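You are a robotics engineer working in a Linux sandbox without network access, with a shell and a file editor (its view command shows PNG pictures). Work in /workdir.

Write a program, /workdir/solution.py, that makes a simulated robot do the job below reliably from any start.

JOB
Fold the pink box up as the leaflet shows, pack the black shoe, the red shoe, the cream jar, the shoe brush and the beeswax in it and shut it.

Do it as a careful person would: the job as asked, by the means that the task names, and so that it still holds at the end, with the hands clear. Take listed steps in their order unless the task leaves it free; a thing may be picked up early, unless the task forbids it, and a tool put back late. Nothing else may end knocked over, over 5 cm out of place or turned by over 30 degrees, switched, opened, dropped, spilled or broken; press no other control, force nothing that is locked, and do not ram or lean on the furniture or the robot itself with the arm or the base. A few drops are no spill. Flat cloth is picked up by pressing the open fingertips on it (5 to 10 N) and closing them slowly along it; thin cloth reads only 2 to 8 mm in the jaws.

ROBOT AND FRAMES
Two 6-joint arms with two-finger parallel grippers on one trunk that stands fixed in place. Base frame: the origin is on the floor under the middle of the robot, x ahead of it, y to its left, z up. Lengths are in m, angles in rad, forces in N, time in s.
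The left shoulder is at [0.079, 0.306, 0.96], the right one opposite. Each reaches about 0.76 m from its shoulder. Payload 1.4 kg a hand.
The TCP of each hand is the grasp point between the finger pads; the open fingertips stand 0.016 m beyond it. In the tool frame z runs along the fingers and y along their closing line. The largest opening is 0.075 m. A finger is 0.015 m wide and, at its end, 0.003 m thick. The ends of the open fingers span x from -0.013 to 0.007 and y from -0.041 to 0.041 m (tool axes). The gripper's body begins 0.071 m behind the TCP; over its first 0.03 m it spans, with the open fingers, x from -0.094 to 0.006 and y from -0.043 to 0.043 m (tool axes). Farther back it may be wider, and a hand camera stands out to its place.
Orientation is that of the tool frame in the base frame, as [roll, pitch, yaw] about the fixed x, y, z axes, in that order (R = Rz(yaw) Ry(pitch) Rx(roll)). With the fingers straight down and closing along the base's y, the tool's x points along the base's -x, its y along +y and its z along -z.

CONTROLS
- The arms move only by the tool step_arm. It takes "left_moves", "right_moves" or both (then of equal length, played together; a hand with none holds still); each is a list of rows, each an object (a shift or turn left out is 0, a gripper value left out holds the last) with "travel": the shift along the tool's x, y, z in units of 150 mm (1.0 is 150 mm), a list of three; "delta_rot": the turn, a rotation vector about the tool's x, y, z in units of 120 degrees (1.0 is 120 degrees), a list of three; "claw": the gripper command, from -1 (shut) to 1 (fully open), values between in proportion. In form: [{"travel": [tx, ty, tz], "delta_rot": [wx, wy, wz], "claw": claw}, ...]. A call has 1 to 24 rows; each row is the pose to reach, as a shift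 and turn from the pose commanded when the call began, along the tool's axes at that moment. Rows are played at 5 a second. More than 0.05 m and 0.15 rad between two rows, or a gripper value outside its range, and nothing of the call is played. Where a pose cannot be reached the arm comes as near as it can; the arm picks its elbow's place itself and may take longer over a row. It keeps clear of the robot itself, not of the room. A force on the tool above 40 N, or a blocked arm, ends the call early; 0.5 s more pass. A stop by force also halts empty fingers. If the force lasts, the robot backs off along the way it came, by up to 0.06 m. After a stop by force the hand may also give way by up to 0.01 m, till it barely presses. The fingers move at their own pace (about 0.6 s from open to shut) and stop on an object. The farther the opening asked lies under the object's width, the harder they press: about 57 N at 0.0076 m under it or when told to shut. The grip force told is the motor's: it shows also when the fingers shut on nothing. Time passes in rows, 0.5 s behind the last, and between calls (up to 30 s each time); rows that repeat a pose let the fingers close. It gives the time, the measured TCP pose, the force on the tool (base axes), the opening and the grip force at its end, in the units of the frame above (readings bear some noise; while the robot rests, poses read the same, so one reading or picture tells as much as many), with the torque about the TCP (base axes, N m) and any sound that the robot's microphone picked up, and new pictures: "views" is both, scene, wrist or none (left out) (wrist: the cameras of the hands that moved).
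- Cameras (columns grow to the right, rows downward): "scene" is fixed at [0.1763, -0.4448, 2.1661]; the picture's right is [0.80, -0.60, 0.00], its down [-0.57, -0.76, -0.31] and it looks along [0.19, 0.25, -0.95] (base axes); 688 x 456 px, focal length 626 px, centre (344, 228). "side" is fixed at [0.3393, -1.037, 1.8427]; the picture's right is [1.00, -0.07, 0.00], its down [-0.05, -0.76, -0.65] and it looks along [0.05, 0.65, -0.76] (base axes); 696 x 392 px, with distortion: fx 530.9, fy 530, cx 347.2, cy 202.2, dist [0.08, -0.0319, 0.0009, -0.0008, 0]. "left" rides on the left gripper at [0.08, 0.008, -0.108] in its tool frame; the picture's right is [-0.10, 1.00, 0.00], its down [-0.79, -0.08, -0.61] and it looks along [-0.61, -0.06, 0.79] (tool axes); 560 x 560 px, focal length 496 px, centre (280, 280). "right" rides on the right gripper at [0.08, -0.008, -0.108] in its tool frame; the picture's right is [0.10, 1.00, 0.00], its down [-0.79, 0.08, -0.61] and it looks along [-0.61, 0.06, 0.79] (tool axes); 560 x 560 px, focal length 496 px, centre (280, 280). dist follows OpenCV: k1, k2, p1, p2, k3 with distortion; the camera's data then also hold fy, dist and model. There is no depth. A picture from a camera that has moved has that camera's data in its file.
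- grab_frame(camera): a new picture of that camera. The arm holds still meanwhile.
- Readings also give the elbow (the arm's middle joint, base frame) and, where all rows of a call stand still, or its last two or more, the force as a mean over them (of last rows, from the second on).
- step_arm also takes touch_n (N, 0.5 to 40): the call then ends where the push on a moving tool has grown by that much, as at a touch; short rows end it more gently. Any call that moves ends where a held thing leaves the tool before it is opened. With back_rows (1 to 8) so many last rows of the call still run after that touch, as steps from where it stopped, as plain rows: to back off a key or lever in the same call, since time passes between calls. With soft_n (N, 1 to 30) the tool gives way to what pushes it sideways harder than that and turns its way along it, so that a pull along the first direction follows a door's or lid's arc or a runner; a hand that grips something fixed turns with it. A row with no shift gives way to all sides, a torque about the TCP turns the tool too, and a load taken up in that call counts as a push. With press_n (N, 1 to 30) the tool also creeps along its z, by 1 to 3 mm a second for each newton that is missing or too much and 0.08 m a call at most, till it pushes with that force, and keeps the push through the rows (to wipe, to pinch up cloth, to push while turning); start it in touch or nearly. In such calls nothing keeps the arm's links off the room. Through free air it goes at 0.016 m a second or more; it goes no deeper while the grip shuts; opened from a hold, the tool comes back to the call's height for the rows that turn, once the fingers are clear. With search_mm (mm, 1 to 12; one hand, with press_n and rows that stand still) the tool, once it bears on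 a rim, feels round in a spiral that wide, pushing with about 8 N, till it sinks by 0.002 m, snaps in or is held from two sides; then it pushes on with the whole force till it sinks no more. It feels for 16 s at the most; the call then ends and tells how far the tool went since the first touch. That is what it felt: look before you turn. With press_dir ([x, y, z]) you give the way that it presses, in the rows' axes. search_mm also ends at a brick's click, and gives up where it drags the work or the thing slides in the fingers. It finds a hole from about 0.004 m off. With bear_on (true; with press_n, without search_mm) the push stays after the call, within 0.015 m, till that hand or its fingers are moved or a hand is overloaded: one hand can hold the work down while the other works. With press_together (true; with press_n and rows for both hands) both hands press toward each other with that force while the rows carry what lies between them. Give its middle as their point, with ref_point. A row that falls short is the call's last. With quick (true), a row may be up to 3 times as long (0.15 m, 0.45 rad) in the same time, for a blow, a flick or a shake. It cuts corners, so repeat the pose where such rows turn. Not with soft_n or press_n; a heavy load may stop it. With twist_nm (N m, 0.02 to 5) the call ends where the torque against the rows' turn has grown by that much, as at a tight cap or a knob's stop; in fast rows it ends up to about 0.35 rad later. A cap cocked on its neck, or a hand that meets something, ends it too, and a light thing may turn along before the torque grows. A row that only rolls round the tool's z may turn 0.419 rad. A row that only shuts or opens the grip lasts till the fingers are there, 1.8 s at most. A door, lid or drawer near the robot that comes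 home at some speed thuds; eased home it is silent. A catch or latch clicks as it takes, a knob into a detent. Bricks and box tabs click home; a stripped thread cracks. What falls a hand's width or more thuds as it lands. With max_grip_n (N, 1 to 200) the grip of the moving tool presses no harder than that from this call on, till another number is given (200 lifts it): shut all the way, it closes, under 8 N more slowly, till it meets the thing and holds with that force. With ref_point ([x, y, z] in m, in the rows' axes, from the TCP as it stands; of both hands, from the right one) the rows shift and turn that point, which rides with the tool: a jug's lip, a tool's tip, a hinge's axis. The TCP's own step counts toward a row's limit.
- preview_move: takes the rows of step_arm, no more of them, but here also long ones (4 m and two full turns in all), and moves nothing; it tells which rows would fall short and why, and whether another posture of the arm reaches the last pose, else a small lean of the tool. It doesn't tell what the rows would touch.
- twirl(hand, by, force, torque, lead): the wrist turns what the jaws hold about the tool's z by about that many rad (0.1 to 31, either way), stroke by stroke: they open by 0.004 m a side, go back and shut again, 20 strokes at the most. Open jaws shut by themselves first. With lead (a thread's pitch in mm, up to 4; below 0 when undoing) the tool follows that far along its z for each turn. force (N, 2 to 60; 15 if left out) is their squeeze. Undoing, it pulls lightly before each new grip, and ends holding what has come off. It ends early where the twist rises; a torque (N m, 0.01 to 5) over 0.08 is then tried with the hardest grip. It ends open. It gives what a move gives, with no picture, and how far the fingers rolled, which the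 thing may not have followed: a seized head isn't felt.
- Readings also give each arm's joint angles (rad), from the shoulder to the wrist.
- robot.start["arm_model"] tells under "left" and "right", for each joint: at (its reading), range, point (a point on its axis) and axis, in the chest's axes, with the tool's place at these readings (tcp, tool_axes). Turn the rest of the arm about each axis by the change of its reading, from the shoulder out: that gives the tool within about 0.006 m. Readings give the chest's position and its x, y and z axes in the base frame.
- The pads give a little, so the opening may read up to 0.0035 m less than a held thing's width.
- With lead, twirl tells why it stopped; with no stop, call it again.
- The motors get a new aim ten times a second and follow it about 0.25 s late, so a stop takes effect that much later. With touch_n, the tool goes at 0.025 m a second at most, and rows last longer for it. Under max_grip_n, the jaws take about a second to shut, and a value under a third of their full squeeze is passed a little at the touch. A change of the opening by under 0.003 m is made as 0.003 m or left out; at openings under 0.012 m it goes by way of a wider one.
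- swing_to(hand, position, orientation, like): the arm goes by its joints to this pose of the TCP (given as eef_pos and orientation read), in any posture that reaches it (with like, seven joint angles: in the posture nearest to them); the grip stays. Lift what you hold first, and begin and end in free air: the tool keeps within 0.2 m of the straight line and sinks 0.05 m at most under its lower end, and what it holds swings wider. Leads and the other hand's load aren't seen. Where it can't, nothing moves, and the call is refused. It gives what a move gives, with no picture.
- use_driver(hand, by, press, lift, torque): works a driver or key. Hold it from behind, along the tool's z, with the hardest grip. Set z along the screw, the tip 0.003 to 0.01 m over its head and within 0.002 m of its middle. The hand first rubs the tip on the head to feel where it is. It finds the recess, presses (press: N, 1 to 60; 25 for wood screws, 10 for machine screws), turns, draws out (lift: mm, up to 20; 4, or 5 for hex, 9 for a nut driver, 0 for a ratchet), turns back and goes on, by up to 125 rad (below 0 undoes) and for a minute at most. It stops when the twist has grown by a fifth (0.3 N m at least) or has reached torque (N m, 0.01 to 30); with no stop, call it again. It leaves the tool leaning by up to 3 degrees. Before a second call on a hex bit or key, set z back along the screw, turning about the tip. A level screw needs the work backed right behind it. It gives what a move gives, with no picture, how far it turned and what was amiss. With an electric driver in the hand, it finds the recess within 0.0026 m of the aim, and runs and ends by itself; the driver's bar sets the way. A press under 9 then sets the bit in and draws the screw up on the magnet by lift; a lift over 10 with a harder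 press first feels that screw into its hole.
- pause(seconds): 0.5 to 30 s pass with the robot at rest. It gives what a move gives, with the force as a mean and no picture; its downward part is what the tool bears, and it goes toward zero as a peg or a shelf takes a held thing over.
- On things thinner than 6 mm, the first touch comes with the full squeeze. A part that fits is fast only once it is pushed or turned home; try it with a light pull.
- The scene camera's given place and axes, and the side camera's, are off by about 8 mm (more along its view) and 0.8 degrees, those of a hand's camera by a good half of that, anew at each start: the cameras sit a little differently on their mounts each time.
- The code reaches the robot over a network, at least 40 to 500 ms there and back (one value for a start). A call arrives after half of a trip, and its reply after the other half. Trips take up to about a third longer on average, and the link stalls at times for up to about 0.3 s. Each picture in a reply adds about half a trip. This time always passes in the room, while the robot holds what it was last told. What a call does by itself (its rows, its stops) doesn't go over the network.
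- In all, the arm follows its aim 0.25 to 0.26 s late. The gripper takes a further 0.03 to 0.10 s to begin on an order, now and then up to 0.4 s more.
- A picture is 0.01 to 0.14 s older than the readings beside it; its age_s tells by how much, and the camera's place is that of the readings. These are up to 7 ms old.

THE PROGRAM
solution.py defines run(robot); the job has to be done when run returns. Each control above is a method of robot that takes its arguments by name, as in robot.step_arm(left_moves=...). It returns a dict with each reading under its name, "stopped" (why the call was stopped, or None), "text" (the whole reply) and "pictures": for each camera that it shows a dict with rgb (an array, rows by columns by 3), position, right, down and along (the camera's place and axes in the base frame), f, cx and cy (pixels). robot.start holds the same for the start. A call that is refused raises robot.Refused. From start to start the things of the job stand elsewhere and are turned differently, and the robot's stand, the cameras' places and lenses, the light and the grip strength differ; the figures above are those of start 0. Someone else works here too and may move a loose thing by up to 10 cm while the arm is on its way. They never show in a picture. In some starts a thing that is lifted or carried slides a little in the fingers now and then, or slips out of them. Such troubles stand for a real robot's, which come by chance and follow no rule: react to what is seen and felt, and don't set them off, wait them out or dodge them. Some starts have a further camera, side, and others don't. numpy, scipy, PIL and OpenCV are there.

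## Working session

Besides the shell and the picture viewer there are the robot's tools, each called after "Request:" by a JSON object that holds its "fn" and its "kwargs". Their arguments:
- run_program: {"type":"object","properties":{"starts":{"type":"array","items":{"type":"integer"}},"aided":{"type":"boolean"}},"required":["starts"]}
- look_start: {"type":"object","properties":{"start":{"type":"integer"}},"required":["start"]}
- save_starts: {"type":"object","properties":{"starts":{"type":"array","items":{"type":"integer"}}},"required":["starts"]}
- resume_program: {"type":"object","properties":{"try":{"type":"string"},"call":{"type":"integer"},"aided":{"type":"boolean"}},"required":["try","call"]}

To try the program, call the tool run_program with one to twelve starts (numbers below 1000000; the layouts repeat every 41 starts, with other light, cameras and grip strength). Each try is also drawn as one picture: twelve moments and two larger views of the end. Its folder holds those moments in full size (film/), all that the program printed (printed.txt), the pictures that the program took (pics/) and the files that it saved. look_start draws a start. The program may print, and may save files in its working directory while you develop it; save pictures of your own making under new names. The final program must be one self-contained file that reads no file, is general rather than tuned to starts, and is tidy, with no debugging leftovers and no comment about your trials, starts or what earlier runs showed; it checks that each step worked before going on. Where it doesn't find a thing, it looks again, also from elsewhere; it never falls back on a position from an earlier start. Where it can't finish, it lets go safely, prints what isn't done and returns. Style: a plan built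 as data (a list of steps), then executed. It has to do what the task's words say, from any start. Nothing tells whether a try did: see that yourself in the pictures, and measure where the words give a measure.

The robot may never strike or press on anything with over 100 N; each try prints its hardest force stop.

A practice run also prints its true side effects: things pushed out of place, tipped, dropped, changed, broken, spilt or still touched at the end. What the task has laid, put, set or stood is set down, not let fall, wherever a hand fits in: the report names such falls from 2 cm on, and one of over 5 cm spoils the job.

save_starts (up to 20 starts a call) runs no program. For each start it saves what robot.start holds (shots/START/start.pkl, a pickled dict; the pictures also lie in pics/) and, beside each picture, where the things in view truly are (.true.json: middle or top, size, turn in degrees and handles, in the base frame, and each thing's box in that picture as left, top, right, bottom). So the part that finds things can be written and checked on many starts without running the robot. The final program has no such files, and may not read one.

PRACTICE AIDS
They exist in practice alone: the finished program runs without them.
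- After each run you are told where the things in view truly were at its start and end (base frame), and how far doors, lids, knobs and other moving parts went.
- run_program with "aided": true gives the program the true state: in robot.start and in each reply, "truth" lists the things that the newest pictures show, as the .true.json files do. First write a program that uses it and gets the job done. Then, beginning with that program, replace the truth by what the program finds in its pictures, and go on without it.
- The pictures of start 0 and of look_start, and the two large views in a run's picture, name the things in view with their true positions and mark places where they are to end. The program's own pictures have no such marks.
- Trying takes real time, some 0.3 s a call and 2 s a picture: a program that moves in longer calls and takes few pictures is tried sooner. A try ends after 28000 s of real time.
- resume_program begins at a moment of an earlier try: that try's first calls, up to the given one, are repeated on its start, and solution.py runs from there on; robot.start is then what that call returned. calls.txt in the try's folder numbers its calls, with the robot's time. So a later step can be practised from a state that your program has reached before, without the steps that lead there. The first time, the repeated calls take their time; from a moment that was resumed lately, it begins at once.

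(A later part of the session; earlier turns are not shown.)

```bash
cd /workdir && cat src/d_see.py src/e_start.py dev.py mk.sh x2.py x5.py
```

```text
# ---------------------------------------------------------------- seeing

# One finger's outline as its hand camera sees it (tool axes, y counted from the pad).
FINGER = np.array([(-34.28, 0, -24), (-6.22, 0, 15.04), (6.55, 0, 15.04), (6.55, 2.73, 15.04),
                   (6.55, 7.46, -11.94), (6.55, 15.39, -31)])
FINGER_SAMPLES = ((0.05, 0.93, 14), (0.2, 0.8, 4), (0.35, 0.65, 3), (0.12, 0.85, 8), (0.12, 0.9, 10))


class View:
    """One picture, with what the robot read when it was taken."""

    def __init__(self, camera, picture, arm=None):
        self.camera, self.focal = camera, picture["f"]
        self.centre = np.array([picture["cx"], picture["cy"]], float)
        axes = Rotation.from_matrix(np.c_[picture["right"], picture["down"], picture["along"]]).as_matrix()
        self.mount = pose_of(axes, np.array(picture["position"]) * 1000)
        if arm:
            self.mount = inverse(arm.read_pose()) @ self.mount
            self.joints, self.gap = arm.bent_joints(), arm.gap()
        self.rgb = cv2.GaussianBlur(picture["rgb"].astype(np.float32), (0, 0), 0.8)
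        red, green, blue = np.moveaxis(self.rgb, 2, 0)
        self.bright = self.rgb.max(2)
        self.redness, self.blueness = (red - green) / (red + green + 10), (blue - green) / (blue + green + 10)
        lit = np.percentile(self.bright[:len(red) * 2 // 3], 70)
        self.clear = cv2.erode((self.bright > 0.45 * lit).astype(np.uint8), np.ones((5, 5))) > 0
        card = self.clear & (self.redness > 0.1) & (self.redness < 0.24) & (self.blueness > -0.05)
        self.card_redness = np.median(self.redness[card]) if card.sum() > 300 else 0.16
        self.pink = np.clip((self.redness - self.card_redness) / 0.16 + 1, -0.2, 1.2)
        self.clear &= (self.redness < self.card_redness + 0.14) & ((self.pink < 0.4) | (self.blueness > -0.08))

    def pixels(self, points):
        """Where points, given in the camera's frame, fall in the picture."""
        return points[..., :2] / np.maximum(points[..., 2:], 5) * self.focal + self.centre

    def hull(self, points):
        return cv2.convexHull(np.round(np.clip(self.pixels(points), -9000, 9000)).astype(np.int32))


def sample(image, pixels, outside=0.0, order=1):
    return map_coordinates(image, [pixels[..., 1], pixels[..., 0]], order=order, cval=outside, output=np.float32)


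def find_edges(image, usable, pixels, normals, reach, least):
    """Along each normal, the offset of the image's steepest fall, and whether there is one."""
    offsets = np.arange(-reach - 2, reach + 2.1, 0.5)
    spots = pixels[:, None] + normals[:, None] * offsets[:, None]
    values, good = sample(image, spots), sample(usable.astype(np.uint8), spots, order=0)
    fall = (values[:, :-6] - values[:, 6:]) * good[:, :-6] * good[:, 6:] * good[:, 3:-3]
    offsets = offsets[3:-3]
    best = np.clip((fall * (1 - 0.3 * abs(offsets) / reach)).argmax(1), 1, len(offsets) - 2)
    before, peak, after = (fall[np.arange(len(best)), best + i] for i in (-1, 0, 1))
    found = (peak > least) & (before > 0) & (after > 0) & (peak >= 0.95 * np.maximum(before, after))
    return offsets[best] + np.clip(0.25 * (before - after) / np.minimum(before - 2 * peak + after, -1e-6), -0.5, 0.5), found


class World:
    """A Kalman filter over the box's place and creases, the arms' joint offsets and the cameras' mounts."""

    BOX = np.arange(3)
    ANGLE = {name: 3 + i for i, name in enumerate(HINGES)}
    OFFSETS = {"left": np.arange(17, 23), "right": np.arange(23, 29)}
    MOUNT = {"left": np.arange(29, 35), "right": np.arange(35, 41), "scene": np.arange(41, 47)}
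    STAND = {"left": np.arange(47, 52), "right": np.arange(52, 57)}
    JITTER = np.arange(57, 63)
    JITTER_SPREAD = [0.7, 0.7, 0.7, 0.12, 0.12, 0.12]

    def __init__(self):
        joints, mount = [1.0, 1.0, 1.0, 3.0, 3.0, 3.0], [4.5, 4.5, 5.0, 0.35, 0.35, 0.35]
        spread = ([50, 50, 20] + [0.05] * len(HINGES) + joints * 2 + mount * 2 + [8, 8, 14, 0.8, 0.8, 0.8]
                  + [8, 5, 4, 0.5, 0.7] * 2 + self.JITTER_SPREAD)
        self.state, self.covariance = np.zeros(len(spread)), np.diag(np.square(spread))

    def offsets(self, hand):
        return np.radians(self.state[self.OFFSETS[hand]])

    def stand(self, hand, state=None):
        """The small pose by which an arm as a whole stands off its nominal place."""
        foot = shift(60, 300 * SIDE[hand], 960)
        return foot @ nudge(np.r_[(self.state if state is None else state)[self.STAND[hand]], 0]) @ inverse(foot)

    def box(self, state=None):
        x, y, yaw = (self.state if state is None else state)[self.BOX]
        return shift(x, y, TABLE) @ rz(yaw)

    def angle(self, name):
        return self.state[self.ANGLE[name]]

    def panels(self, state=None):
        state = self.state if state is None else state
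        return unfold(self.box(state), {name: state[i] for name, i in self.ANGLE.items()})

    def camera(self, view, state=None):
        state = self.state if state is None else state
        pose = view.mount @ nudge(state[self.MOUNT[view.camera]]) @ nudge(state[self.JITTER])
        if view.camera in HANDS:
            joints = view.joints + np.radians(state[self.OFFSETS[view.camera]])
            pose = self.stand(view.camera, state) @ forward(view.camera, joints) @ pose
        return pose

    def doubt_box(self, shift_by, turn_by):
        self.covariance[self.BOX, self.BOX] += np.square([shift_by, shift_by, turn_by])

    def set_angle(self, name, angle, spread):
        self._reset(self.ANGLE[name], angle, spread)

    def _reset(self, index, value, spread):
        self.state[index] = value
        self.covariance[index, :] = self.covariance[:, index] = 0
        self.covariance[index, index] = np.square(spread)

    def _fit(self, state, active, measure, reaches):
        """Iterate edge search and a robust Gauss-Newton step; gives the state, its covariance and the last misses."""
        prior, state = np.linalg.inv(self.covariance), state.copy()
        for reach in reaches:
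            offset, expected = measure(state, reach)
            misses, slopes = offset(state), np.zeros((0, len(state)))
            if len(misses) < 12:
                return self.state, self.covariance, misses, expected
            slopes = np.zeros((len(misses), len(state)))
            for i in active:
                moved = state.copy()
                moved[i] += 0.01
                slopes[:, i] = (offset(moved) - misses) / 0.01
            scale, step = max(0.7, reach / 5), np.zeros(len(state))
            for _ in range(6):
                weights = 1 / (1 + ((misses + slopes @ step) / scale) ** 2) / (2 * scale) ** 2
                information = prior + slopes.T @ (slopes * weights[:, None])
                step = -np.linalg.solve(information, slopes.T @ (weights * misses) + prior @ (state - self.state))
            state += step
            misses = misses + slopes @ step
        return state, np.linalg.inv(information), misses, expected

    def _accept(self, state, covariance):
        self.state, self.covariance = state, covariance
        self._reset(self.JITTER, 0.0, self.JITTER_SPREAD)

    def see_fingers(self, view):
        """Calibrate a hand camera's mount from the outline of its own fingers."""
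        points = np.concatenate([FINGER[i] + np.linspace(*shares)[:, None] * (FINGER[i + 1] - FINGER[i])
                                 for i, shares in enumerate(FINGER_SAMPLES)]) + (0, view.gap / 2, 0)
        along = np.concatenate([np.tile(unit(FINGER[i + 1] - FINGER[i]), (shares[2], 1))
                                for i, shares in enumerate(FINGER_SAMPLES)])
        points, along = np.r_[points, points * (1, -1, 1)], np.r_[along, -along * (1, -1, 1)]
        index = self.MOUNT[view.camera]

        def pixels(state, at):
            return view.pixels(apply(inverse(view.mount @ nudge(state[index])), at))

        def measure(state, reach):
            start = pixels(state, points)
            normals = unit(pixels(state, points + along) - start) @ [[0, -1], [1, 0]]
            offsets, found = find_edges(-view.bright, view.bright >= 0, start, normals, reach, 25)
            edges = start + normals * offsets[:, None]
            return (lambda trial: ((pixels(trial, points) - edges) * normals).sum(1)[found]), len(points)

        state, covariance, misses, expected = self._fit(self.state, index, measure, (35, 25, 12, 8, 5, 3, 3))
        good = (abs(misses) < 0.8).sum() > 0.7 * expected
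        if good:
            self._accept(state, covariance)
        return good

    def _outline(self, view, state, free):
        """The rim points that stand against the background: per panel, and all their pixels and outward normals."""
        to_camera = inverse(self.camera(view, state))
        poses = {name: to_camera @ pose for name, pose in self.panels(state).items()}
        covered = np.zeros(view.pink.shape, np.uint8)
        for name, pose in poses.items():
            cv2.fillConvexPoly(covered, view.hull(apply(pose, SLABS[name])), 1)
        rims, spots, normals = {}, [], []
        for name, pose in poses.items():
            points, along = RIMS[name]
            eye = inverse(pose)[:3, 3]
            across = unit(np.cross(along, points - eye))
            across *= np.sign((across * np.cross(along, (0, 0, 1))).sum(1))[:, None]
            points = points + np.sign(across[:, 2:]) * (0, 0, CARD / 2)
            seen = apply(pose, points)
            spot = view.pixels(seen)
            normal = unit(view.pixels(apply(pose, points + along)) - spot) @ [[0, -1], [1, 0]]
            normal *= np.sign(((view.pixels(apply(pose, points + across)) - spot) * normal).sum(1))[:, None]
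            keep = seen[:, 2] > 30
            for distance in (2, (2 + free) / 2, free):
                keep &= sample(covered, spot + normal * distance, 1, 0) == 0
            rims[name] = points[keep]
            spots.append(spot[keep])
            normals.append(normal[keep])
        return rims, np.concatenate(spots), np.concatenate(normals)

    def see_box(self, view, start=None, reaches=(14, 8, 5, 3, 3)):
        """Fit the box's outline; gives the share of the outline in view that matches, and takes a good fit over."""
        def measure(state, reach):
            rims, spots, normals = self._outline(view, state, reach + 3)
            offsets, found = find_edges(view.pink, view.clear, spots, normals, reach, 0.3)
            edges = spots + normals * offsets[:, None]

            def offset(trial):
                to_camera, poses = inverse(self.camera(view, trial)), self.panels(trial)
                seen = np.concatenate([apply(to_camera @ poses[name], points) for name, points in rims.items()])
                return ((view.pixels(seen) - edges) * normals).sum(1)[found]

            clear = view.clear.astype(np.uint8)
            return offset, (sample(clear, spots + 4 * normals, 0, 0) * sample(clear, spots - 4 * normals, 0, 0)).sum()

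        loose = [i for i in self.ANGLE.values() if self.covariance[i, i] > 0.01]
        active = np.r_[self.BOX, loose, self.OFFSETS.get(view.camera, []), self.STAND.get(view.camera, []),
                       self.MOUNT[view.camera], self.JITTER].astype(int)
        state, covariance, misses, expected = self._fit(self.state if start is None else start, active, measure, reaches)
        share = (abs(misses) < 1.3).sum() / max(expected, 30)
        if share > 0.6:
            self._accept(state, covariance)
        return share

    def search_box(self, view, shift_by, turn_by, start=None, grain=8.0):
        """The state with the box at the place, within the given ranges, where its outline suits the picture best."""
        state = (self.state if start is None else start).copy()
        poses, box = self.panels(state), self.box(state)
        camera = self.camera(view, state)
        wide = View.__new__(View)
        wide.focal, wide.centre, wide.pink = 300.0, np.array([450.0, 450.0]), np.zeros((900, 900))
        wide.camera, wide.mount, wide.joints = view.camera, view.mount, getattr(view, "joints", None)
        rims, spots, normals = self._outline(wide, state, 8)
        points = np.concatenate([apply(poses[name], rim) for name, rim in rims.items()])
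        outward = np.c_[normals, np.zeros(len(normals))] @ camera[:3, :3].T
        points, outward = points[::3], outward[::3]
        probes = apply(inverse(box), np.concatenate([points + outward * grain * k for k in (-0.7, -2, 0.7, 2)]))
        signs = np.repeat([1, 1, -1, -1], len(points))
        vote = cv2.GaussianBlur(np.where(view.clear, np.clip(2 * view.pink - 1, -1, 1), 0).astype(np.float32), (0, 0), 1.5)
        steps = np.arange(-(shift_by // grain), shift_by // grain + 1) * grain
        shifts = np.array([(x, y, 0) for x in steps for y in steps])
        to_camera, best = inverse(camera), (-np.inf, None)
        for turn in np.arange(-(turn_by // (grain / 2)), turn_by // (grain / 2) + 1) * grain / 2:
            seen = apply(to_camera @ box @ rz(turn), probes) + (shifts @ to_camera[:3, :3].T)[:, None]
            scores = sample(vote, view.pixels(seen), order=0) @ signs
            if scores.max() > best[0]:
                best = scores.max(), (*shifts[scores.argmax(), :2], turn)
        state[self.BOX] += best[1]
        return state


# ---------------------------------------------------------------- finding the blank and calibrating the arms

EYE = np.array([80.0, 0, -108.0])               # a hand camera's place in the tool
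GAZE = unit([-0.39, 0, 0.92])                   # the middle of the part of its picture that the fingers leave free


def upright(hand, point, lean=0.0, tilt=0.0, roll=0.0):
    """The tool's turn over a point: leaning out from the arm's foot, tilted sideways and rolled."""
    return rz(bearing(point[0] - 60, point[1] - 300 * SIDE[hand])) @ ry(-lean) @ rx(tilt) @ rz(roll) @ DOWN


def aimed(turn, target, distance):
    """The tool pose with the given turn whose camera looks at the target."""
    return shift(*(np.asarray(target) - apply(turn, EYE + GAZE * distance))) @ turn


def park(cell, *hands):
    for hand in hands or HANDS:
        arm, place = cell.arms[hand], (200, 560 * SIDE[hand], 990)
        if np.linalg.norm(arm.goal.tool[:3, 3] - place) > 30 or arm.goal.gap < OPEN - 3:
            arm.swing(Pose(shift(*place) @ upright(hand, place), OPEN))


def find_blank(cell):
    world = cell.world
    view = cell.look("scene")
    world.state[world.BOX] = 420, -120, 0
    state = world.search_box(view, 240, 180, grain=16)
    state = world.search_box(view, 20, 8, state, grain=4)
    world.state[world.BOX] = state[world.BOX]
    return world.see_box(view, state, (4, 3, 2, 2)) > 0.6


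def calibration_views(cell, hand, count):
    """Poses as unlike each other as can be from which the hand's camera sees the blank's rim."""
    arm, box, random = cell.arms[hand], cell.world.box(), np.random.default_rng(0)
    corners = apply(box, [(x, y, 0) for x in (-135, 135) for y in (-125, 110, 230)])
    poses = []
    for _ in range(1500):
        target = corners[random.integers(len(corners))]
        turn = upright(hand, target, *random.uniform((-10, -35, -100), (35, 35, 100)))
        pose = Pose(aimed(turn, target, random.uniform(250, 330)), OPEN)
        x, y, z = pose.tool[:3, 3]
        lowest = min(z, apply(pose.tool, EYE)[2])
        if 250 < x < 500 and y * SIDE[hand] > -130 and lowest > TABLE + 110 and arm.room(pose) > 15:
            poses.append(pose)
    joints = np.array([arm.plan(pose)[0] for pose in poses]) * (2, 2, 2, 1.5, 1.5, 0.7)
    chosen = [np.linalg.norm(joints - joints.mean(0), axis=1).argmin()]
    while len(chosen) < count:
        chosen.append(np.linalg.norm(joints[:, None] - joints[chosen], axis=2).min(1).argmax())
    return [poses[i] for i in chosen]


def calibrate(cell, hand, wanted=7):
    """Learn where an arm's fingers truly are from pictures of them and of the flat blank."""
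    arm, world = cell.arms[hand], cell.world
    fingers, matched = False, 0
    for pose in calibration_views(cell, hand, 2 * wanted):
        try:
            arm.swing(pose)
        except cell.robot.Refused:
            continue
        view = cell.look(hand)
        fingers = fingers or world.see_fingers(view)
        if matched < 2:
            matched += world.see_box(view, world.search_box(view, 48, 8), (30, 20, 14, 8, 5, 3, 3)) > 0.6
        else:
            matched += world.see_box(view) > 0.6
        if fingers and matched >= wanted:
            break
    park(cell, hand)
    return fingers and matched >= wanted


import pickle, base64, sys
np.set_printoptions(precision=1, suppress=True, linewidth=200)
SHORT = {'pink box '+k: v for k, v in {'left side':'SL','right side':'SR','left front ear':'FL','right front ear':'FR','left back ear':'BL','right back ear':'BR','front wall':'FW','wall top':'WT','inner wall':'IW','back wall':'BW','lid':'LID','left lid wing':'WL','right lid wing':'WR','lid flap':'FLAP'}.items()}
class DEV: truth = {}; seen = []; calls = 0; cell = None; resume = None; views = []
def _take(r):
    if r.get('truth'): DEV.seen = [t['name'] for t in r['truth']]
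    for t in r.get('truth') or []: DEV.truth[t['name']] = t
_call = Cell.call
def _devcall(s, name, **a):
    DEV.calls += 1; DEV.cell = s
    try: r = _call(s, name, **a)
    except s.robot.Refused as e: print('  REFUSED', name, str(e)[:200]); raise
    _take(r)
    for l in r['text'].split('\n'):
        if name != 'preview_move' and not l.startswith(('left_', 'right_', 'time', 'chest', 'taken', 'stops so far', 'left joints allow', 'right joints allow')) and l.strip(): print('  !!', l[:200])
    return r
Cell.call = _devcall
_look = Cell.look
def _devlook(s, camera):
    v = _look(s, camera); w = s.world
    pickle.dump(dict(camera=camera, focal=v.focal, centre=v.centre, mount=v.mount, joints=getattr(v, 'joints', None), gap=getattr(v, 'gap', None), state=w.state, cov=w.covariance, truth=dict(DEV.truth), seen=DEV.seen, call=DEV.calls, rgb=v.raw), open('view_%03d.pkl' % DEV.calls, 'wb'))
    return v
Cell.look = _devlook
_vinit = View.__init__
def _devview(s, camera, picture, arm=None): _vinit(s, camera, picture, arm); s.raw = picture['rgb']
View.__init__ = _devview
def now(name):
    k = 'pink box '+name.replace(' wing', ' lid wing'); return DEV.truth[k]['now'] if k in DEV.seen else np.nan
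def hinges(): return ' '.join('%s%.0f' % (v, DEV.truth[k]['now']) for k, v in SHORT.items() if k in DEV.seen and abs(DEV.truth[k]['now']) > 0.5)
def truebox():
    b = DEV.truth.get('pink box'); return '%.0f %.0f z%.0f yaw%.0f t%s' % (*np.array(b['centre'])*1000, b['yaw'], b['tilt']) if b else ''
def checkpoint(cell, name):
    d = dict(world=cell.world.__dict__, arms={h: {k: (v.__dict__ if k == 'goal' else v) for k, v in a.__dict__.items() if k != 'cell'} for h, a in cell.arms.items()}, calls=DEV.calls, truth=DEV.truth, extra={k: v for k, v in cell.__dict__.items() if k not in ('robot', 'readings', 'world', 'arms')})
    pickle.dump(d, open('ck_%s.pkl' % name, 'wb')); print('CHECKPOINT', name, 'call', DEV.calls, 't%.0f' % cell.readings['time'])
def begin(robot):
    _take(robot.start); cell = Cell(robot)
    if DEV.resume:
        d = pickle.loads(base64.b64decode(DEV.resume)); cell.world.__dict__.update(d['world']); DEV.calls = d['calls']; DEV.truth = {**d['truth'], **DEV.truth}; cell.__dict__.update(d['extra'])
        for h, a in d['arms'].items():
            g = Pose(None); g.__dict__.update(a['goal']); cell.arms[h].__dict__.update(a, goal=g)
    return cell
#!/bin/bash
# ./mk.sh X.py [checkpoint.pkl]
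cd /workdir; cat src/*.py dev.py $1 > solution.py
if [ -n "$2" ]; then echo "DEV.resume = '$(base64 -w0 $2)'" >> solution.py; python3 -c "import pickle;print('call',pickle.load(open('$2','rb'))['calls'])"; fi
python3 -m py_compile solution.py
THICK = 2.7
LENGTH = {"side": 41.1, "wing": 32.9, "flap": 32.5, "wall": 39.9}
class Straddle:
    """The open jaws across a crease."""
    def __init__(s, cell, name, hand, sense, along, back=6.0, pitch=0):
        s.cell, s.name, s.arm, s.sense, s.along, s.back, s.pitch = cell, name, cell.arms[hand], sense, along, back, pitch
        s.L = LENGTH[name.split()[-1]]
    def frame(s): return s.cell.world.panels()[PANELS[s.name][0]] @ CREASE[s.name]
    def at(s, tilt, gap, press=0, lift=0, claw=None, share=0, back=None, lean=0.0):
        heel = np.array([0, s.sense*(gap/2+THICK), TIP]); F = s.frame(); back = s.back if back is None else back
        tool = F @ shift(-back-THICK, s.along, CARD/2+lift) @ ry(-tilt) @ rz(90*s.sense) @ DOWN @ ry(s.pitch) @ shift(*-heel)
        a = max(tilt, 0)*lean
        return Pose(tool, gap if claw is None else claw, F[:3,:3] @ (press*sin(a), 0, -press*cos(a)), heel-(0, s.sense*share*gap, 0))
    def show(s, tag):
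        T = inverse(s.frame()) @ s.arm.tool(); g = s.arm.gap(); i, o = apply(T, (0, s.sense*g/2, TIP)), apply(T, (0, -s.sense*g/2, TIP)); F = s.frame()[:3,:3].T
        print('%s in %.1f %.1f out %.1f %.1f t%.1f g%.1f G%.0f F%.0f,%.0f M%.2f' % (tag, i[0], i[2]+1.5, o[0], o[2]+1.5, bearing(*(o-i)[::2]), g, s.arm.reading('grasp_force'), *(F@s.arm.force())[::2], (F@s.arm.reading('wrist_torque'))[1]), hinges())
def choose(cell, name, spots, **k):
    best = []
    for hand in HANDS:
        for sense in (1, -1):
            for along in spots:
                s = Straddle(cell, name, hand, sense, along, **k)
                m0 = s.arm.room(s.at(-3, 60, 25), s.at(0, 75, lift=70), s.at(0, 75, lift=35))/100
                t = max([t for t in range(0, 46, 3) if s.arm.room(s.at(t, 46, 25 if t <= 24 else 10)) > 3] or [0])
                best.append((min(m0, 0.15)*200+t-abs(along)/20 if m0 > 0.03 else -99+m0, t, m0, s))
    _, t, m0, s = max(best, key=lambda b: b[0]); print(name, s.arm.hand, s.sense, s.along, 'tilt', t, 'margin %.2f' % m0); s.most = t
    return s
def approach(s):
    cell, arm, w = s.cell, s.arm, s.cell.world
    park(cell, OTHER[arm.hand]); arm.swing(s.at(0, OPEN, lift=70)); w.doubt_box(4, 1.5); b = w.state[:3].copy()
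    print('see %.2f' % w.see_box(cell.look(arm.hand)), w.state[:3]-b)
def first(s, N=13, P=25, T=(6, 12, 18, 24), show=True):
    arm = s.arm; g = s.back+s.L; t0 = -bearing(g, CARD)
    arm.move(s.at(t0, g+6, lift=10)); arm.settle(); arm.move(s.at(t0, g+6, share=.2), s.at(t0, g+6, P, share=.2), step=8)
    if show: s.show(' down')
    arm.move(s.at(t0, g, P, claw=0, share=.15), max_grip_n=N); arm.move(arm.goal); s.show(' sq'); g = arm.gap()
    if show:
        for t in T: arm.move(s.at(t, g, P, claw=0), turn=3); s.show(' t%d' % t)
    else: arm.move(s.at(T[-1], g, P, claw=0), turn=3); s.show(' up')
    arm.move(s.at(T[-1], g+8, P/2), s.at(T[-1]/2, g+8), s.at(0, g+8, lift=10), max_grip_n=200); s.show(' rel')
def slide(cell, hand, goal, spot, press=6, mu=0.5):
    arm, w = cell.arms[hand], cell.world; box = w.box()
    turn = rz(-(w.state[2]+bearing(goal[0,0],goal[1,0]))/2) @ upright(hand, apply(box, (*spot,0)))
    at = lambda b, z, f=(0,0,0): Pose(b @ shift(*spot, z+TIP) @ turn, OPEN, f)
    way = unit(apply(goal, (*spot,0))-apply(box, (*spot,0)))*mu*press
    arm.swing(at(box, 70)); arm.move(at(box, 15)); arm.settle(); arm.move(at(box, 3), at(box, 3, (0,0,-press)), step=6)
    print('down', apply(inverse(box)@arm.tool(), (0,0,TIP)), arm.force())
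    arm.move(at(box, 3, way+(0,0,-press)), at(goal, 3, way+(0,0,-press)), step=10, turn=3)
    print('slid', apply(inverse(goal)@arm.tool(), (0,0,TIP)), turn_of(inverse(arm.goal.tool)@arm.tool()), arm.force(), way, truebox())
    arm.move(at(goal, 3, (0,0,-press)), at(goal, 3), at(goal, 90)); print('up', truebox())
def relook(cell, hand, name):
    a = now(name); cell.world.set_angle(name, a if a == a else cell.world.angle(name), 3); return cell.world.angle(name)
def stroke(s, th0, T, Ps, backs, hold=0, show=True):
    arm, L = s.arm, s.L; b0, b1 = backs; c = L*sin(th0); g = b0+L*cos(th0)+1.5*sin(th0); P = Ps[0]
    t0 = -bearing(g, CARD) if th0 < 12 else 0; sh = 0.2 if th0 < 12 else 0; G = min(g+7, OPEN); c -= 0 if th0 < 12 else CARD
    arm.move(s.at(t0, G, lift=8, back=b0)); arm.settle(1.2); arm.move(s.at(t0, G, share=sh, back=b0), s.at(t0, G, P, share=sh, back=b0), step=8)
    arm.move(s.at(t0, g, P, claw=g-3, share=sh*.7, back=b0-1), max_grip_n=200); s.show(' sq')
    b0 = arm.gap()-(g-b0)
    def at(t, k):
        b = b0+(b1-b0)*k; phi = np.degrees(np.arcsin(min(1, (c+b*(sin(t)-sin(t0)))/L))); gap = b*cos(t)+L*cos(phi)+1.5*sin(phi)
        return s.at(t, gap, P+(Ps[1]-P)*k, claw=gap-3, back=b)
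    for k in (1/3, 2/3, 1):
        arm.move(at(t0+(T-t0)*k, k), turn=4)
        if show or k == 1: s.show(' t%.0f' % (t0+(T-t0)*k))
    if hold: cell.call('pause', seconds=hold); s.show(' held')
    G = min(b1+L+6, OPEN); arm.move(s.at(T, G, 5, back=b1), s.at(T/2, G, back=b1), s.at(0, G, lift=8, back=b1)); s.show(' rel')
def first(s, N=14, P=25, T=(8, 11, 14), hold=8):
    arm = s.arm; b = 8; g = b+s.L; t0 = -bearing(g, CARD)
    arm.move(s.at(t0, g+6, lift=10, back=b)); arm.settle(); arm.move(s.at(t0, g+6, share=.3, back=b), s.at(t0, g+6, P, share=.25, back=b), step=5)
    arm.move(s.at(t0, g, P, claw=0, share=.2, back=b), max_grip_n=N); arm.move(arm.goal); s.show(' sq'); g = arm.gap(); b = g-s.L
    for t in T: arm.move(s.at(t, g, P, claw=0, back=b), turn=2); cell.call('pause', seconds=hold); s.show(' t%d' % t)
    arm.move(s.at(T[-1], g+8, P/2, back=b), s.at(T[-1]/2, g+8, back=b), s.at(0, g+8, lift=10, back=b), max_grip_n=200); s.show(' rel')
def fold(c, name, spots):
    global cell; cell = c
    s = choose(cell, name, spots); approach(s); first(s); th = relook(cell, s.arm.hand, name)
    for hold in (0, 10, 30, 0, 10):
        stroke(s, th, 30, (18, 10), (20, 14), hold=hold, show=False)
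        cell.call('pause', seconds=5); th = relook(cell, s.arm.hand, name); print(th)
def run(robot):
    cell = begin(robot); w = cell.world
    fold(cell, 'right side', (-30, 0, 30)); checkpoint(cell, 'SR')
```

View /workdir/start0/pics/000_scene.png

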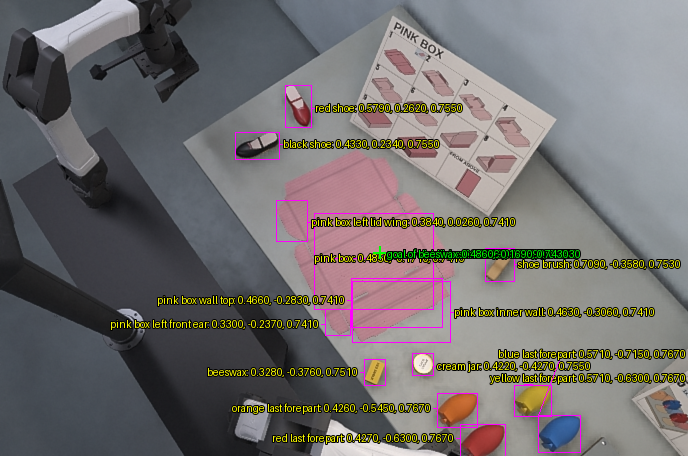

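```bash
cd /workdir && ls v | head -50; ls runs | tail -20; cat shots/21/pics/*scene*.true.json 2>/dev/null | head -c 5000; ls shots/21 shots/21/pics
```

```text
a.png
fit.pkl
m1.png
m2.png
poses.pkl
rel.pkl
tpl.npy
tpl.png
029_start18
030_start18
031_start13
032_start13
033_start13
034_start13
035_start13
036_start13
036_start18
037_start21
037_start5
038_start21
038_start7
039_start21
040_start21
041_start21
042_start21
043_start21
044_start21
045_start21
{"time_s": 0.0, "things": [{"name": "pink box", "centre": [0.353, -0.163, 0.741], "size": [0.243, 0.138, 0.003], "yaw": -4.0, "tilt": 0, "foot_top_z": [0.74, 0.743], "box": [308, 151, 386, 269]}, {"name": "black shoe", "centre": [0.452, 0.184, 0.755], "size": [0.045, 0.112, 0.03], "yaw": 130.0, "tilt": 0, "foot_top_z": [0.74, 0.77]}, {"name": "pink box inside", "top": [0.353, -0.161, 0.743], "size": [0.216, 0.101], "yaw": -4.0}, {"name": "red shoe", "centre": [0.195, 0.19, 0.755], "size": [0.045, 0.112, 0.03], "yaw": 11.0, "tilt": 0, "foot_top_z": [0.74, 0.77], "box": [144, 263, 200, 284]}, {"name": "cream jar", "centre": [0.241, -0.394, 0.755], "size": [0.044, 0.044, 0.03], "yaw": 174.0, "tilt": 0, "foot_top_z": [0.74, 0.77], "box": [447, 254, 471, 277]}, {"name": "shoe brush", "centre": [0.505, -0.409, 0.753], "size": [0.026, 0.085, 0.026], "yaw": 174.0, "tilt": 0, "foot_top_z": [0.74, 0.766], "box": [446, 135, 487, 153]}, {"name": "beeswax", "centre": [0.355, -0.457, 0.751], "size": [0.05, 0.03, 0.022], "yaw": -112.0, "tilt": 0, "foot_top_z": [0.74, 0.762], "box": [475, 201, 504, 225]}, {"name": "orange last forepart", "centre": [0.276, -0.595, 0.767], "size": [0.055, 0.097, 0.055], "yaw": -90.0, "tilt": 0, "foot_top_z": [0.74, 0.795], "box": [543, 231, 571, 268]}, {"name": "red last forepart", "centre": [0.277, -0.68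, 0.767], "size": [0.058, 0.105, 0.055], "yaw": -90.0, "tilt": 0, "foot_top_z": [0.74, 0.795], "box": [585, 232, 598, 250]}, {"name": "pink box left lid wing", "centre": [0.233, 0.023, 0.741], "handles": [[0.224, 0.032, 0.741]], "moves": "turns", "axis": [0.07, 1.0, 0.0], "pivot": [0.248, 0.019, 0.741], "now": 0.0, "shut_open": [90.0, 0.0], "box": [234, 251, 285, 270]}, {"name": "pink box left back ear", "centre": [0.218, -0.064, 0.741], "handles": [[0.227, -0.048, 0.741]], "moves": "turns", "axis": [1.0, -0.07, 0.0], "pivot": [0.215, -0.088, 0.741], "now": 0.0, "shut_open": [90.0, 0.0], "box": [284, 260, 309, 280]}, {"name": "pink box lid", "centre": [0.365, 0.011, 0.741], "moves": "turns", "axis": [1.0, -0.07, 0.0], "pivot": [0.361, -0.053, 0.741], "now": -0.0, "shut_open": [90.0, 0.0], "box": [228, 148, 304, 257]}, {"name": "pink box back wall", "centre": [0.359, -0.073, 0.741], "moves": "turns", "axis": [1.0, -0.07, 0.0], "pivot": [0.358, -0.094, 0.741], "now": -0.0, "shut_open": [90.0, 0.0], "box": [287, 149, 323, 261]}, {"name": "green last forepart", "centre": [0.276, -0.765, 0.767], "size": [0.053, 0.093, 0.055], "yaw": -90.0, "tilt": 0, "foot_top_z": [0.74, 0.795]}, {"name": "pink box lid flap", "centre": [0.37, 0.091, 0.741], "handles": [[0.371, 0.1, 0.741]], "moves": "turns", "axis": [1.0, -0.07, 0.0], "pivot": [0.369, 0.075, 0.741], "now": 0.0, "shut_open": [90.0, 0.0], "box": [213, 212, 231, 246]}, {"name": "pink box left side", "centre": [0.211, -0.153, 0.741], "moves": "turns", "axis": [0.07, 1.0, 0.0], "pivot": [0.232, -0.155, 0.741], "now": 0.0, "shut_open": [90.0, 0.0], "box": [306, 261, 373, 289]}]}shots/21:
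pics
start.pkl

shots/21/pics:
000_left.json
000_left.png
000_left.true.json
000_right.json
000_right.png
000_right.true.json
000_scene.json
000_scene.png
000_scene.true.json
000_side.json
000_side.png
000_side.true.json
```

```bash
cd /workdir && ls runs/036_start18/ runs/036_start18/pics | head -50; python3 - <<'E'
import json,glob
seen={}
for f in glob.glob('shots/*/pics/*.true.json'):
    for t in json.load(open(f))['things']:
        if t['name'] not in seen or len(t)>len(seen[t['name']]): seen[t['name']]=t
for k,t in seen.items():
    print({a:b for a,b in t.items() if a not in('box',)})
E
```

```text
runs/036_start18/:
calls.txt
film
film.png
pics
printed.txt
solution.py
views.pkl

runs/036_start18/pics:
000_left.json
000_left.png
000_right.json
000_right.png
000_scene.json
000_scene.png
000_side.json
000_side.png
006_left.json
006_left.png
009_left.json
009_left.png
013_left.json
013_left.png
017_left.json
017_left.png
020_left.json
020_left.png
024_left.json
024_left.png
028_left.json
028_left.png
031_left.json
031_left.png
035_left.json
035_left.png
038_left.json
038_left.png
042_left.json
042_left.png
046_left.json
046_left.png
050_left.json
050_left.png
053_left.json
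053_left.png
058_right.json
058_right.png
062_right.json
062_right.png
{'name': 'pink box', 'centre': [0.441, -0.044, 0.741], 'size': [0.243, 0.138, 0.003], 'yaw': 5.0, 'tilt': 0, 'foot_top_z': [0.74, 0.743]}
{'name': 'black shoe', 'centre': [0.668, 0.235, 0.755], 'size': [0.045, 0.112, 0.03], 'yaw': -164.0, 'tilt': 0, 'foot_top_z': [0.74, 0.77]}
{'name': 'pink box inside', 'top': [0.441, -0.042, 0.743], 'size': [0.216, 0.101], 'yaw': 5.0}
{'name': 'red shoe', 'centre': [0.498, 0.294, 0.755], 'size': [0.045, 0.112, 0.03], 'yaw': -121.0, 'tilt': 0, 'foot_top_z': [0.74, 0.77]}
{'name': 'cream jar', 'centre': [0.452, -0.285, 0.755], 'size': [0.044, 0.044, 0.03], 'yaw': -104.0, 'tilt': 0, 'foot_top_z': [0.74, 0.77]}
{'name': 'shoe brush', 'centre': [0.581, -0.284, 0.753], 'size': [0.026, 0.085, 0.026], 'yaw': -113.0, 'tilt': 0, 'foot_top_z': [0.74, 0.766]}
{'name': 'beeswax', 'centre': [0.681, -0.281, 0.751], 'size': [0.05, 0.03, 0.022], 'yaw': 173.0, 'tilt': 0, 'foot_top_z': [0.74, 0.762]}
{'name': 'pink box left lid wing', 'centre': [0.293, 0.119, 0.741], 'handles': [[0.282, 0.128, 0.741]], 'moves': 'turns', 'axis': [-0.09, 1.0, 0.0], 'pivot': [0.308, 0.118, 0.741], 'now': 0.0, 'shut_open': [90.0, 0.0]}
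{'name': 'pink box left front ear', 'centre': [0.309, -0.149, 0.741], 'handles': [[0.319, -0.167, 0.741]], 'moves': 'turns', 'axis': [-1.0, -0.09, 0.0], 'pivot': [0.305, -0.123, 0.741], 'now': 0.0, 'shut_open': [90.0, 0.0]}
{'name': 'pink box inner wall', 'centre': [0.454, -0.181, 0.741], 'handles': [[0.455, -0.193, 0.741]], 'moves': 'turns', 'axis': [-1.0, -0.09, 0.0], 'pivot': [0.452, -0.161, 0.741], 'now': 0.0, 'shut_open': [90.0, 0.0]}
{'name': 'pink box left back ear', 'centre': [0.292, 0.031, 0.741], 'handles': [[0.298, 0.049, 0.741]], 'moves': 'turns', 'axis': [1.0, 0.09, 0.0], 'pivot': [0.293, 0.008, 0.741], 'now': 0.0, 'shut_open': [90.0, 0.0]}
{'name': 'pink box wall top', 'centre': [0.452, -0.157, 0.741], 'moves': 'turns', 'axis': [-1.0, -0.09, 0.0], 'pivot': [0.452, -0.154, 0.741], 'now': -0.0, 'shut_open': [90.0, 0.0]}
{'name': 'pink box lid', 'centre': [0.425, 0.129, 0.741], 'moves': 'turns', 'axis': [1.0, 0.09, 0.0], 'pivot': [0.431, 0.065, 0.741], 'now': -0.0, 'shut_open': [90.0, 0.0]}
{'name': 'pink box front wall', 'centre': [0.45, -0.134, 0.741], 'moves': 'turns', 'axis': [-1.0, -0.09, 0.0], 'pivot': [0.448, -0.113, 0.741], 'now': -0.0, 'shut_open': [90.0, 0.0]}
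{'name': 'pink box lid flap', 'centre': [0.417, 0.209, 0.741], 'handles': [[0.416, 0.218, 0.741]], 'moves': 'turns', 'axis': [1.0, 0.09, 0.0], 'pivot': [0.419, 0.193, 0.741], 'now': 0.0, 'shut_open': [90.0, 0.0]}
{'name': 'pink box back wall', 'centre': [0.433, 0.045, 0.741], 'moves': 'turns', 'axis': [1.0, 0.09, 0.0], 'pivot': [0.435, 0.025, 0.741], 'now': -0.0, 'shut_open': [90.0, 0.0]}
{'name': 'red last forepart', 'centre': [0.327, -0.63, 0.767], 'size': [0.058, 0.105, 0.055], 'yaw': -90.0, 'tilt': 0, 'foot_top_z': [0.74, 0.795]}
{'name': 'orange last forepart', 'centre': [0.326, -0.545, 0.767], 'size': [0.055, 0.097, 0.055], 'yaw': -90.0, 'tilt': 0, 'foot_top_z': [0.74, 0.795]}
{'name': 'green last forepart', 'centre': [0.326, -0.715, 0.767], 'size': [0.053, 0.093, 0.055], 'yaw': -90.0, 'tilt': 0, 'foot_top_z': [0.74, 0.795]}
{'name': 'yellow last forepart', 'centre': [0.471, -0.63, 0.767], 'size': [0.052, 0.089, 0.055], 'yaw': -90.0, 'tilt': 0, 'foot_top_z': [0.74, 0.795]}
{'name': 'blue last forepart', 'centre': [0.471, -0.715, 0.767], 'size': [0.056, 0.101, 0.055], 'yaw': -90.0, 'tilt': 0, 'foot_top_z': [0.74, 0.795]}
{'name': 'pink box right lid wing', 'centre': [0.372, -0.322, 0.741], 'handles': [[0.368, -0.335, 0.741]], 'moves': 'turns', 'axis': [-0.51, 0.86, 0.0], 'pivot': [0.384, -0.312, 0.741], 'now': 0.0, 'shut_open': [90.0, 0.0]}
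{'name': 'pink box right back ear', 'centre': [0.319, -0.252, 0.741], 'handles': [[0.331, -0.264, 0.741]], 'moves': 'turns', 'axis': [-0.86, -0.51, 0.0], 'pivot': [0.306, -0.232, 0.741], 'now': 0.0, 'shut_open': [90.0, 0.0]}
{'name': 'pink box right side', 'centre': [0.407, 0.11, 0.741], 'moves': 'turns', 'axis': [0.99, -0.13, 0.0], 'pivot': [0.404, 0.089, 0.741], 'now': 0.0, 'shut_open': [90.0, 0.0]}
{'name': 'pink box right front ear', 'centre': [0.498, 0.098, 0.741], 'handles': [[0.516, 0.091, 0.741]], 'moves': 'turns', 'axis': [-0.13, -0.99, 0.0], 'pivot': [0.472, 0.102, 0.741], 'now': 0.0, 'shut_open': [90.0, 0.0]}
{'name': 'pink box left side', 'centre': [0.287, -0.21, 0.741], 'moves': 'turns', 'axis': [-0.51, 0.86, 0.0], 'pivot': [0.305, -0.199, 0.741], 'now': 0.0, 'shut_open': [90.0, 0.0]}
```

```bash
cd /workdir && for r in 039 040 041 042 043 044 045; do echo == $r; ls runs/${r}_start21 | grep ck_; grep -E "CHECKPOINT" runs/${r}_start21/printed.txt; tail -n 4 runs/${r}_start21/printed.txt | cut -c1-200; done; cat dry.py; cat mont.py; cat x4.py
```

```text
== 039
           ~~~~~~~~~~~~^^
Refused: it found no way there; nothing moved
== 040
(217, -100, 760) 0.7863161177738174 {'stopped': None, 'text': "right hand would fall short: row 1 (row 1: the arm would meet the robot's body; short by 0.121 m and 0.611 rad; no clear posture reaches 
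(150, 0, 800) 0.8848406763550684 {'stopped': None, 'text': "right hand would fall short: row 1 (row 1: the arm would meet the robot's body; short by 0.358 m and 0.628 rad; no clear posture reaches the
(330, -100, 800) 0.7999764723889915 {'stopped': None, 'text': 'every row is in reach', 'every row is in reach': '', 'pictures': {}}
(200, 480, 990) -2.2671308459630324 {'stopped': None, 'text': 'right hand would fall short: row 1 (row 1: joint 4 at its end (1 is at the shoulder); short by 0.279 m and 0.611 rad; no clear posture re
== 041
== 042
 t12 in -3.5 4.4 out 33.0 12.2 t12.2 g37.3 G12 F3,25 M0.56 SL10 WL19 WR3 FLAP4
 t18 in -2.3 4.9 out 32.6 16.5 t18.4 g36.8 G10 F3,25 M0.47 SL10 WL27 WR3 FLAP4
 t24 in -0.6 5.8 out 31.3 20.6 t24.9 g35.2 G11 F3,24 M0.25 SL10 WL33 WR3 FLAP4
 rel in -6.2 12.9 out 40.0 13.0 t0.1 g46.2 G0 F-1,1 M-0.02 SL10 WL12 WR3 FLAP4
== 043
ck_SR.pkl
CHECKPOINT SR call 128 t181
 over30 in -10.6 16.6 out 9.9 28.5 t30.3 g23.7 G21 F-2,15 M0.48 SR52 BR1
 rel in -16.0 15.7 out 24.0 15.4 t-0.4 g40.0 G0 F-2,1 M-0.10 SR16 BR1
 5s in -15.6 15.7 out 24.4 15.4 t-0.4 g40.0 G0 F-3,2 M-0.10 SR16 BR1
CHECKPOINT SR call 128 t181
== 044
ck_SR.pkl
CHECKPOINT SR call 123 t185
 t24 in -2.6 7.0 out 39.1 26.4 t24.9 g46.0 G0 F0,16 M0.30 FW1
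 rel in -6.0 10.7 out 48.5 11.0 t0.3 g54.5 G0 F-6,1 M-0.06 FW1
 20s in -5.5 11.3 out 49.0 11.7 t0.4 g54.5 G0 F-1,-0 M-0.02 FW1
CHECKPOINT SR call 123 t185
== 045
ck_SR.pkl
CHECKPOINT SR call 111 t240
 held in -12.3 7.2 out 29.1 31.0 t29.9 g47.8 G0 F0,13 M0.32 SR43
 rel in -15.1 11.2 out 46.3 11.8 t0.6 g61.4 G0 F-5,1 M-0.03 SR21
21.1
CHECKPOINT SR call 111 t240
import pickle,sys,time
exec(''.join(open('src/'+f).read() for f in sorted(__import__('os').listdir('src')) if f.endswith('.py')))
np.set_printoptions(precision=1,suppress=True,linewidth=200)
class R: start=pickle.load(open('shots/18/start.pkl','rb'))
cell=Cell(R()); w=cell.world
import sys,cv2,glob,numpy as np,os
os.path.exists("/workdir/v/a.png") and os.remove("/workdir/v/a.png")
# mont.py run cols size pattern...
run=sorted(glob.glob(f'/workdir/runs/*{sys.argv[1]}*'))[-1] if sys.argv[1]!='last' else sorted(glob.glob('/workdir/runs/*'))[-1]
cols=int(sys.argv[2]); w=int(sys.argv[3]); fs=[]
for p in sys.argv[4:]:
    sl=slice(None)
    if '@' in p: p,x=p.split('@'); sl=eval('np.s_['+x+']')
    g=sorted(glob.glob(run+'/'+p))[sl]; fs+=g if isinstance(g,list) else [g]
I=[]
for f in fs:
    i=cv2.imread(f)
    if f.endswith(('left.png','right.png')): i=i[::-1,::-1]
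    i=cv2.resize(i,(w,int(i.shape[0]*w/i.shape[1])),interpolation=cv2.INTER_AREA if w<i.shape[1] else cv2.INTER_CUBIC).copy()
    cv2.putText(i,os.path.basename(f)[:-4],(3,14),0,0.5,(0,255,255),1); I.append(i)
rows=[]
for k in range(0,len(I),cols):
    r=I[k:k+cols]; h=max(i.shape[0] for i in r)
    r=np.hstack([np.pad(i,((0,h-i.shape[0]),(0,0),(0,0))) for i in r]); rows.append(np.pad(r,((0,0),(0,cols*w-r.shape[1]),(0,0))))
cv2.imwrite('/workdir/v/a.png',np.vstack(rows)); print(run,len(I))
def one(cell, name, spots, **k):
    s = choose(cell, name, spots); approach(s); first(s, **k); s.arm.move(s.at(0, OPEN, lift=90)); cell.world.set_angle(name, np.nan_to_num(now(name)), 3)
def run(robot):
    cell = begin(robot); w = cell.world
    one(cell, 'right side', (-30, 0, 30)); one(cell, 'right wing', (-20, 0, 20)); one(cell, 'lid flap', (0,), N=16)
    park(cell); slide(cell, 'right', shift(430, -100, TABLE), (0, -20), 14, 0.7)
    park(cell); v = cell.look('scene'); w.state[:3] = 430, -100, 0; w.doubt_box(30, 10); print(w.see_box(v, w.search_box(v, 40, 20, grain=4), (4,3,2,2)), w.state[:3], truebox())
    one(cell, 'left side', (-30, 0, 30)); one(cell, 'left wing', (-20, 0, 20))
```

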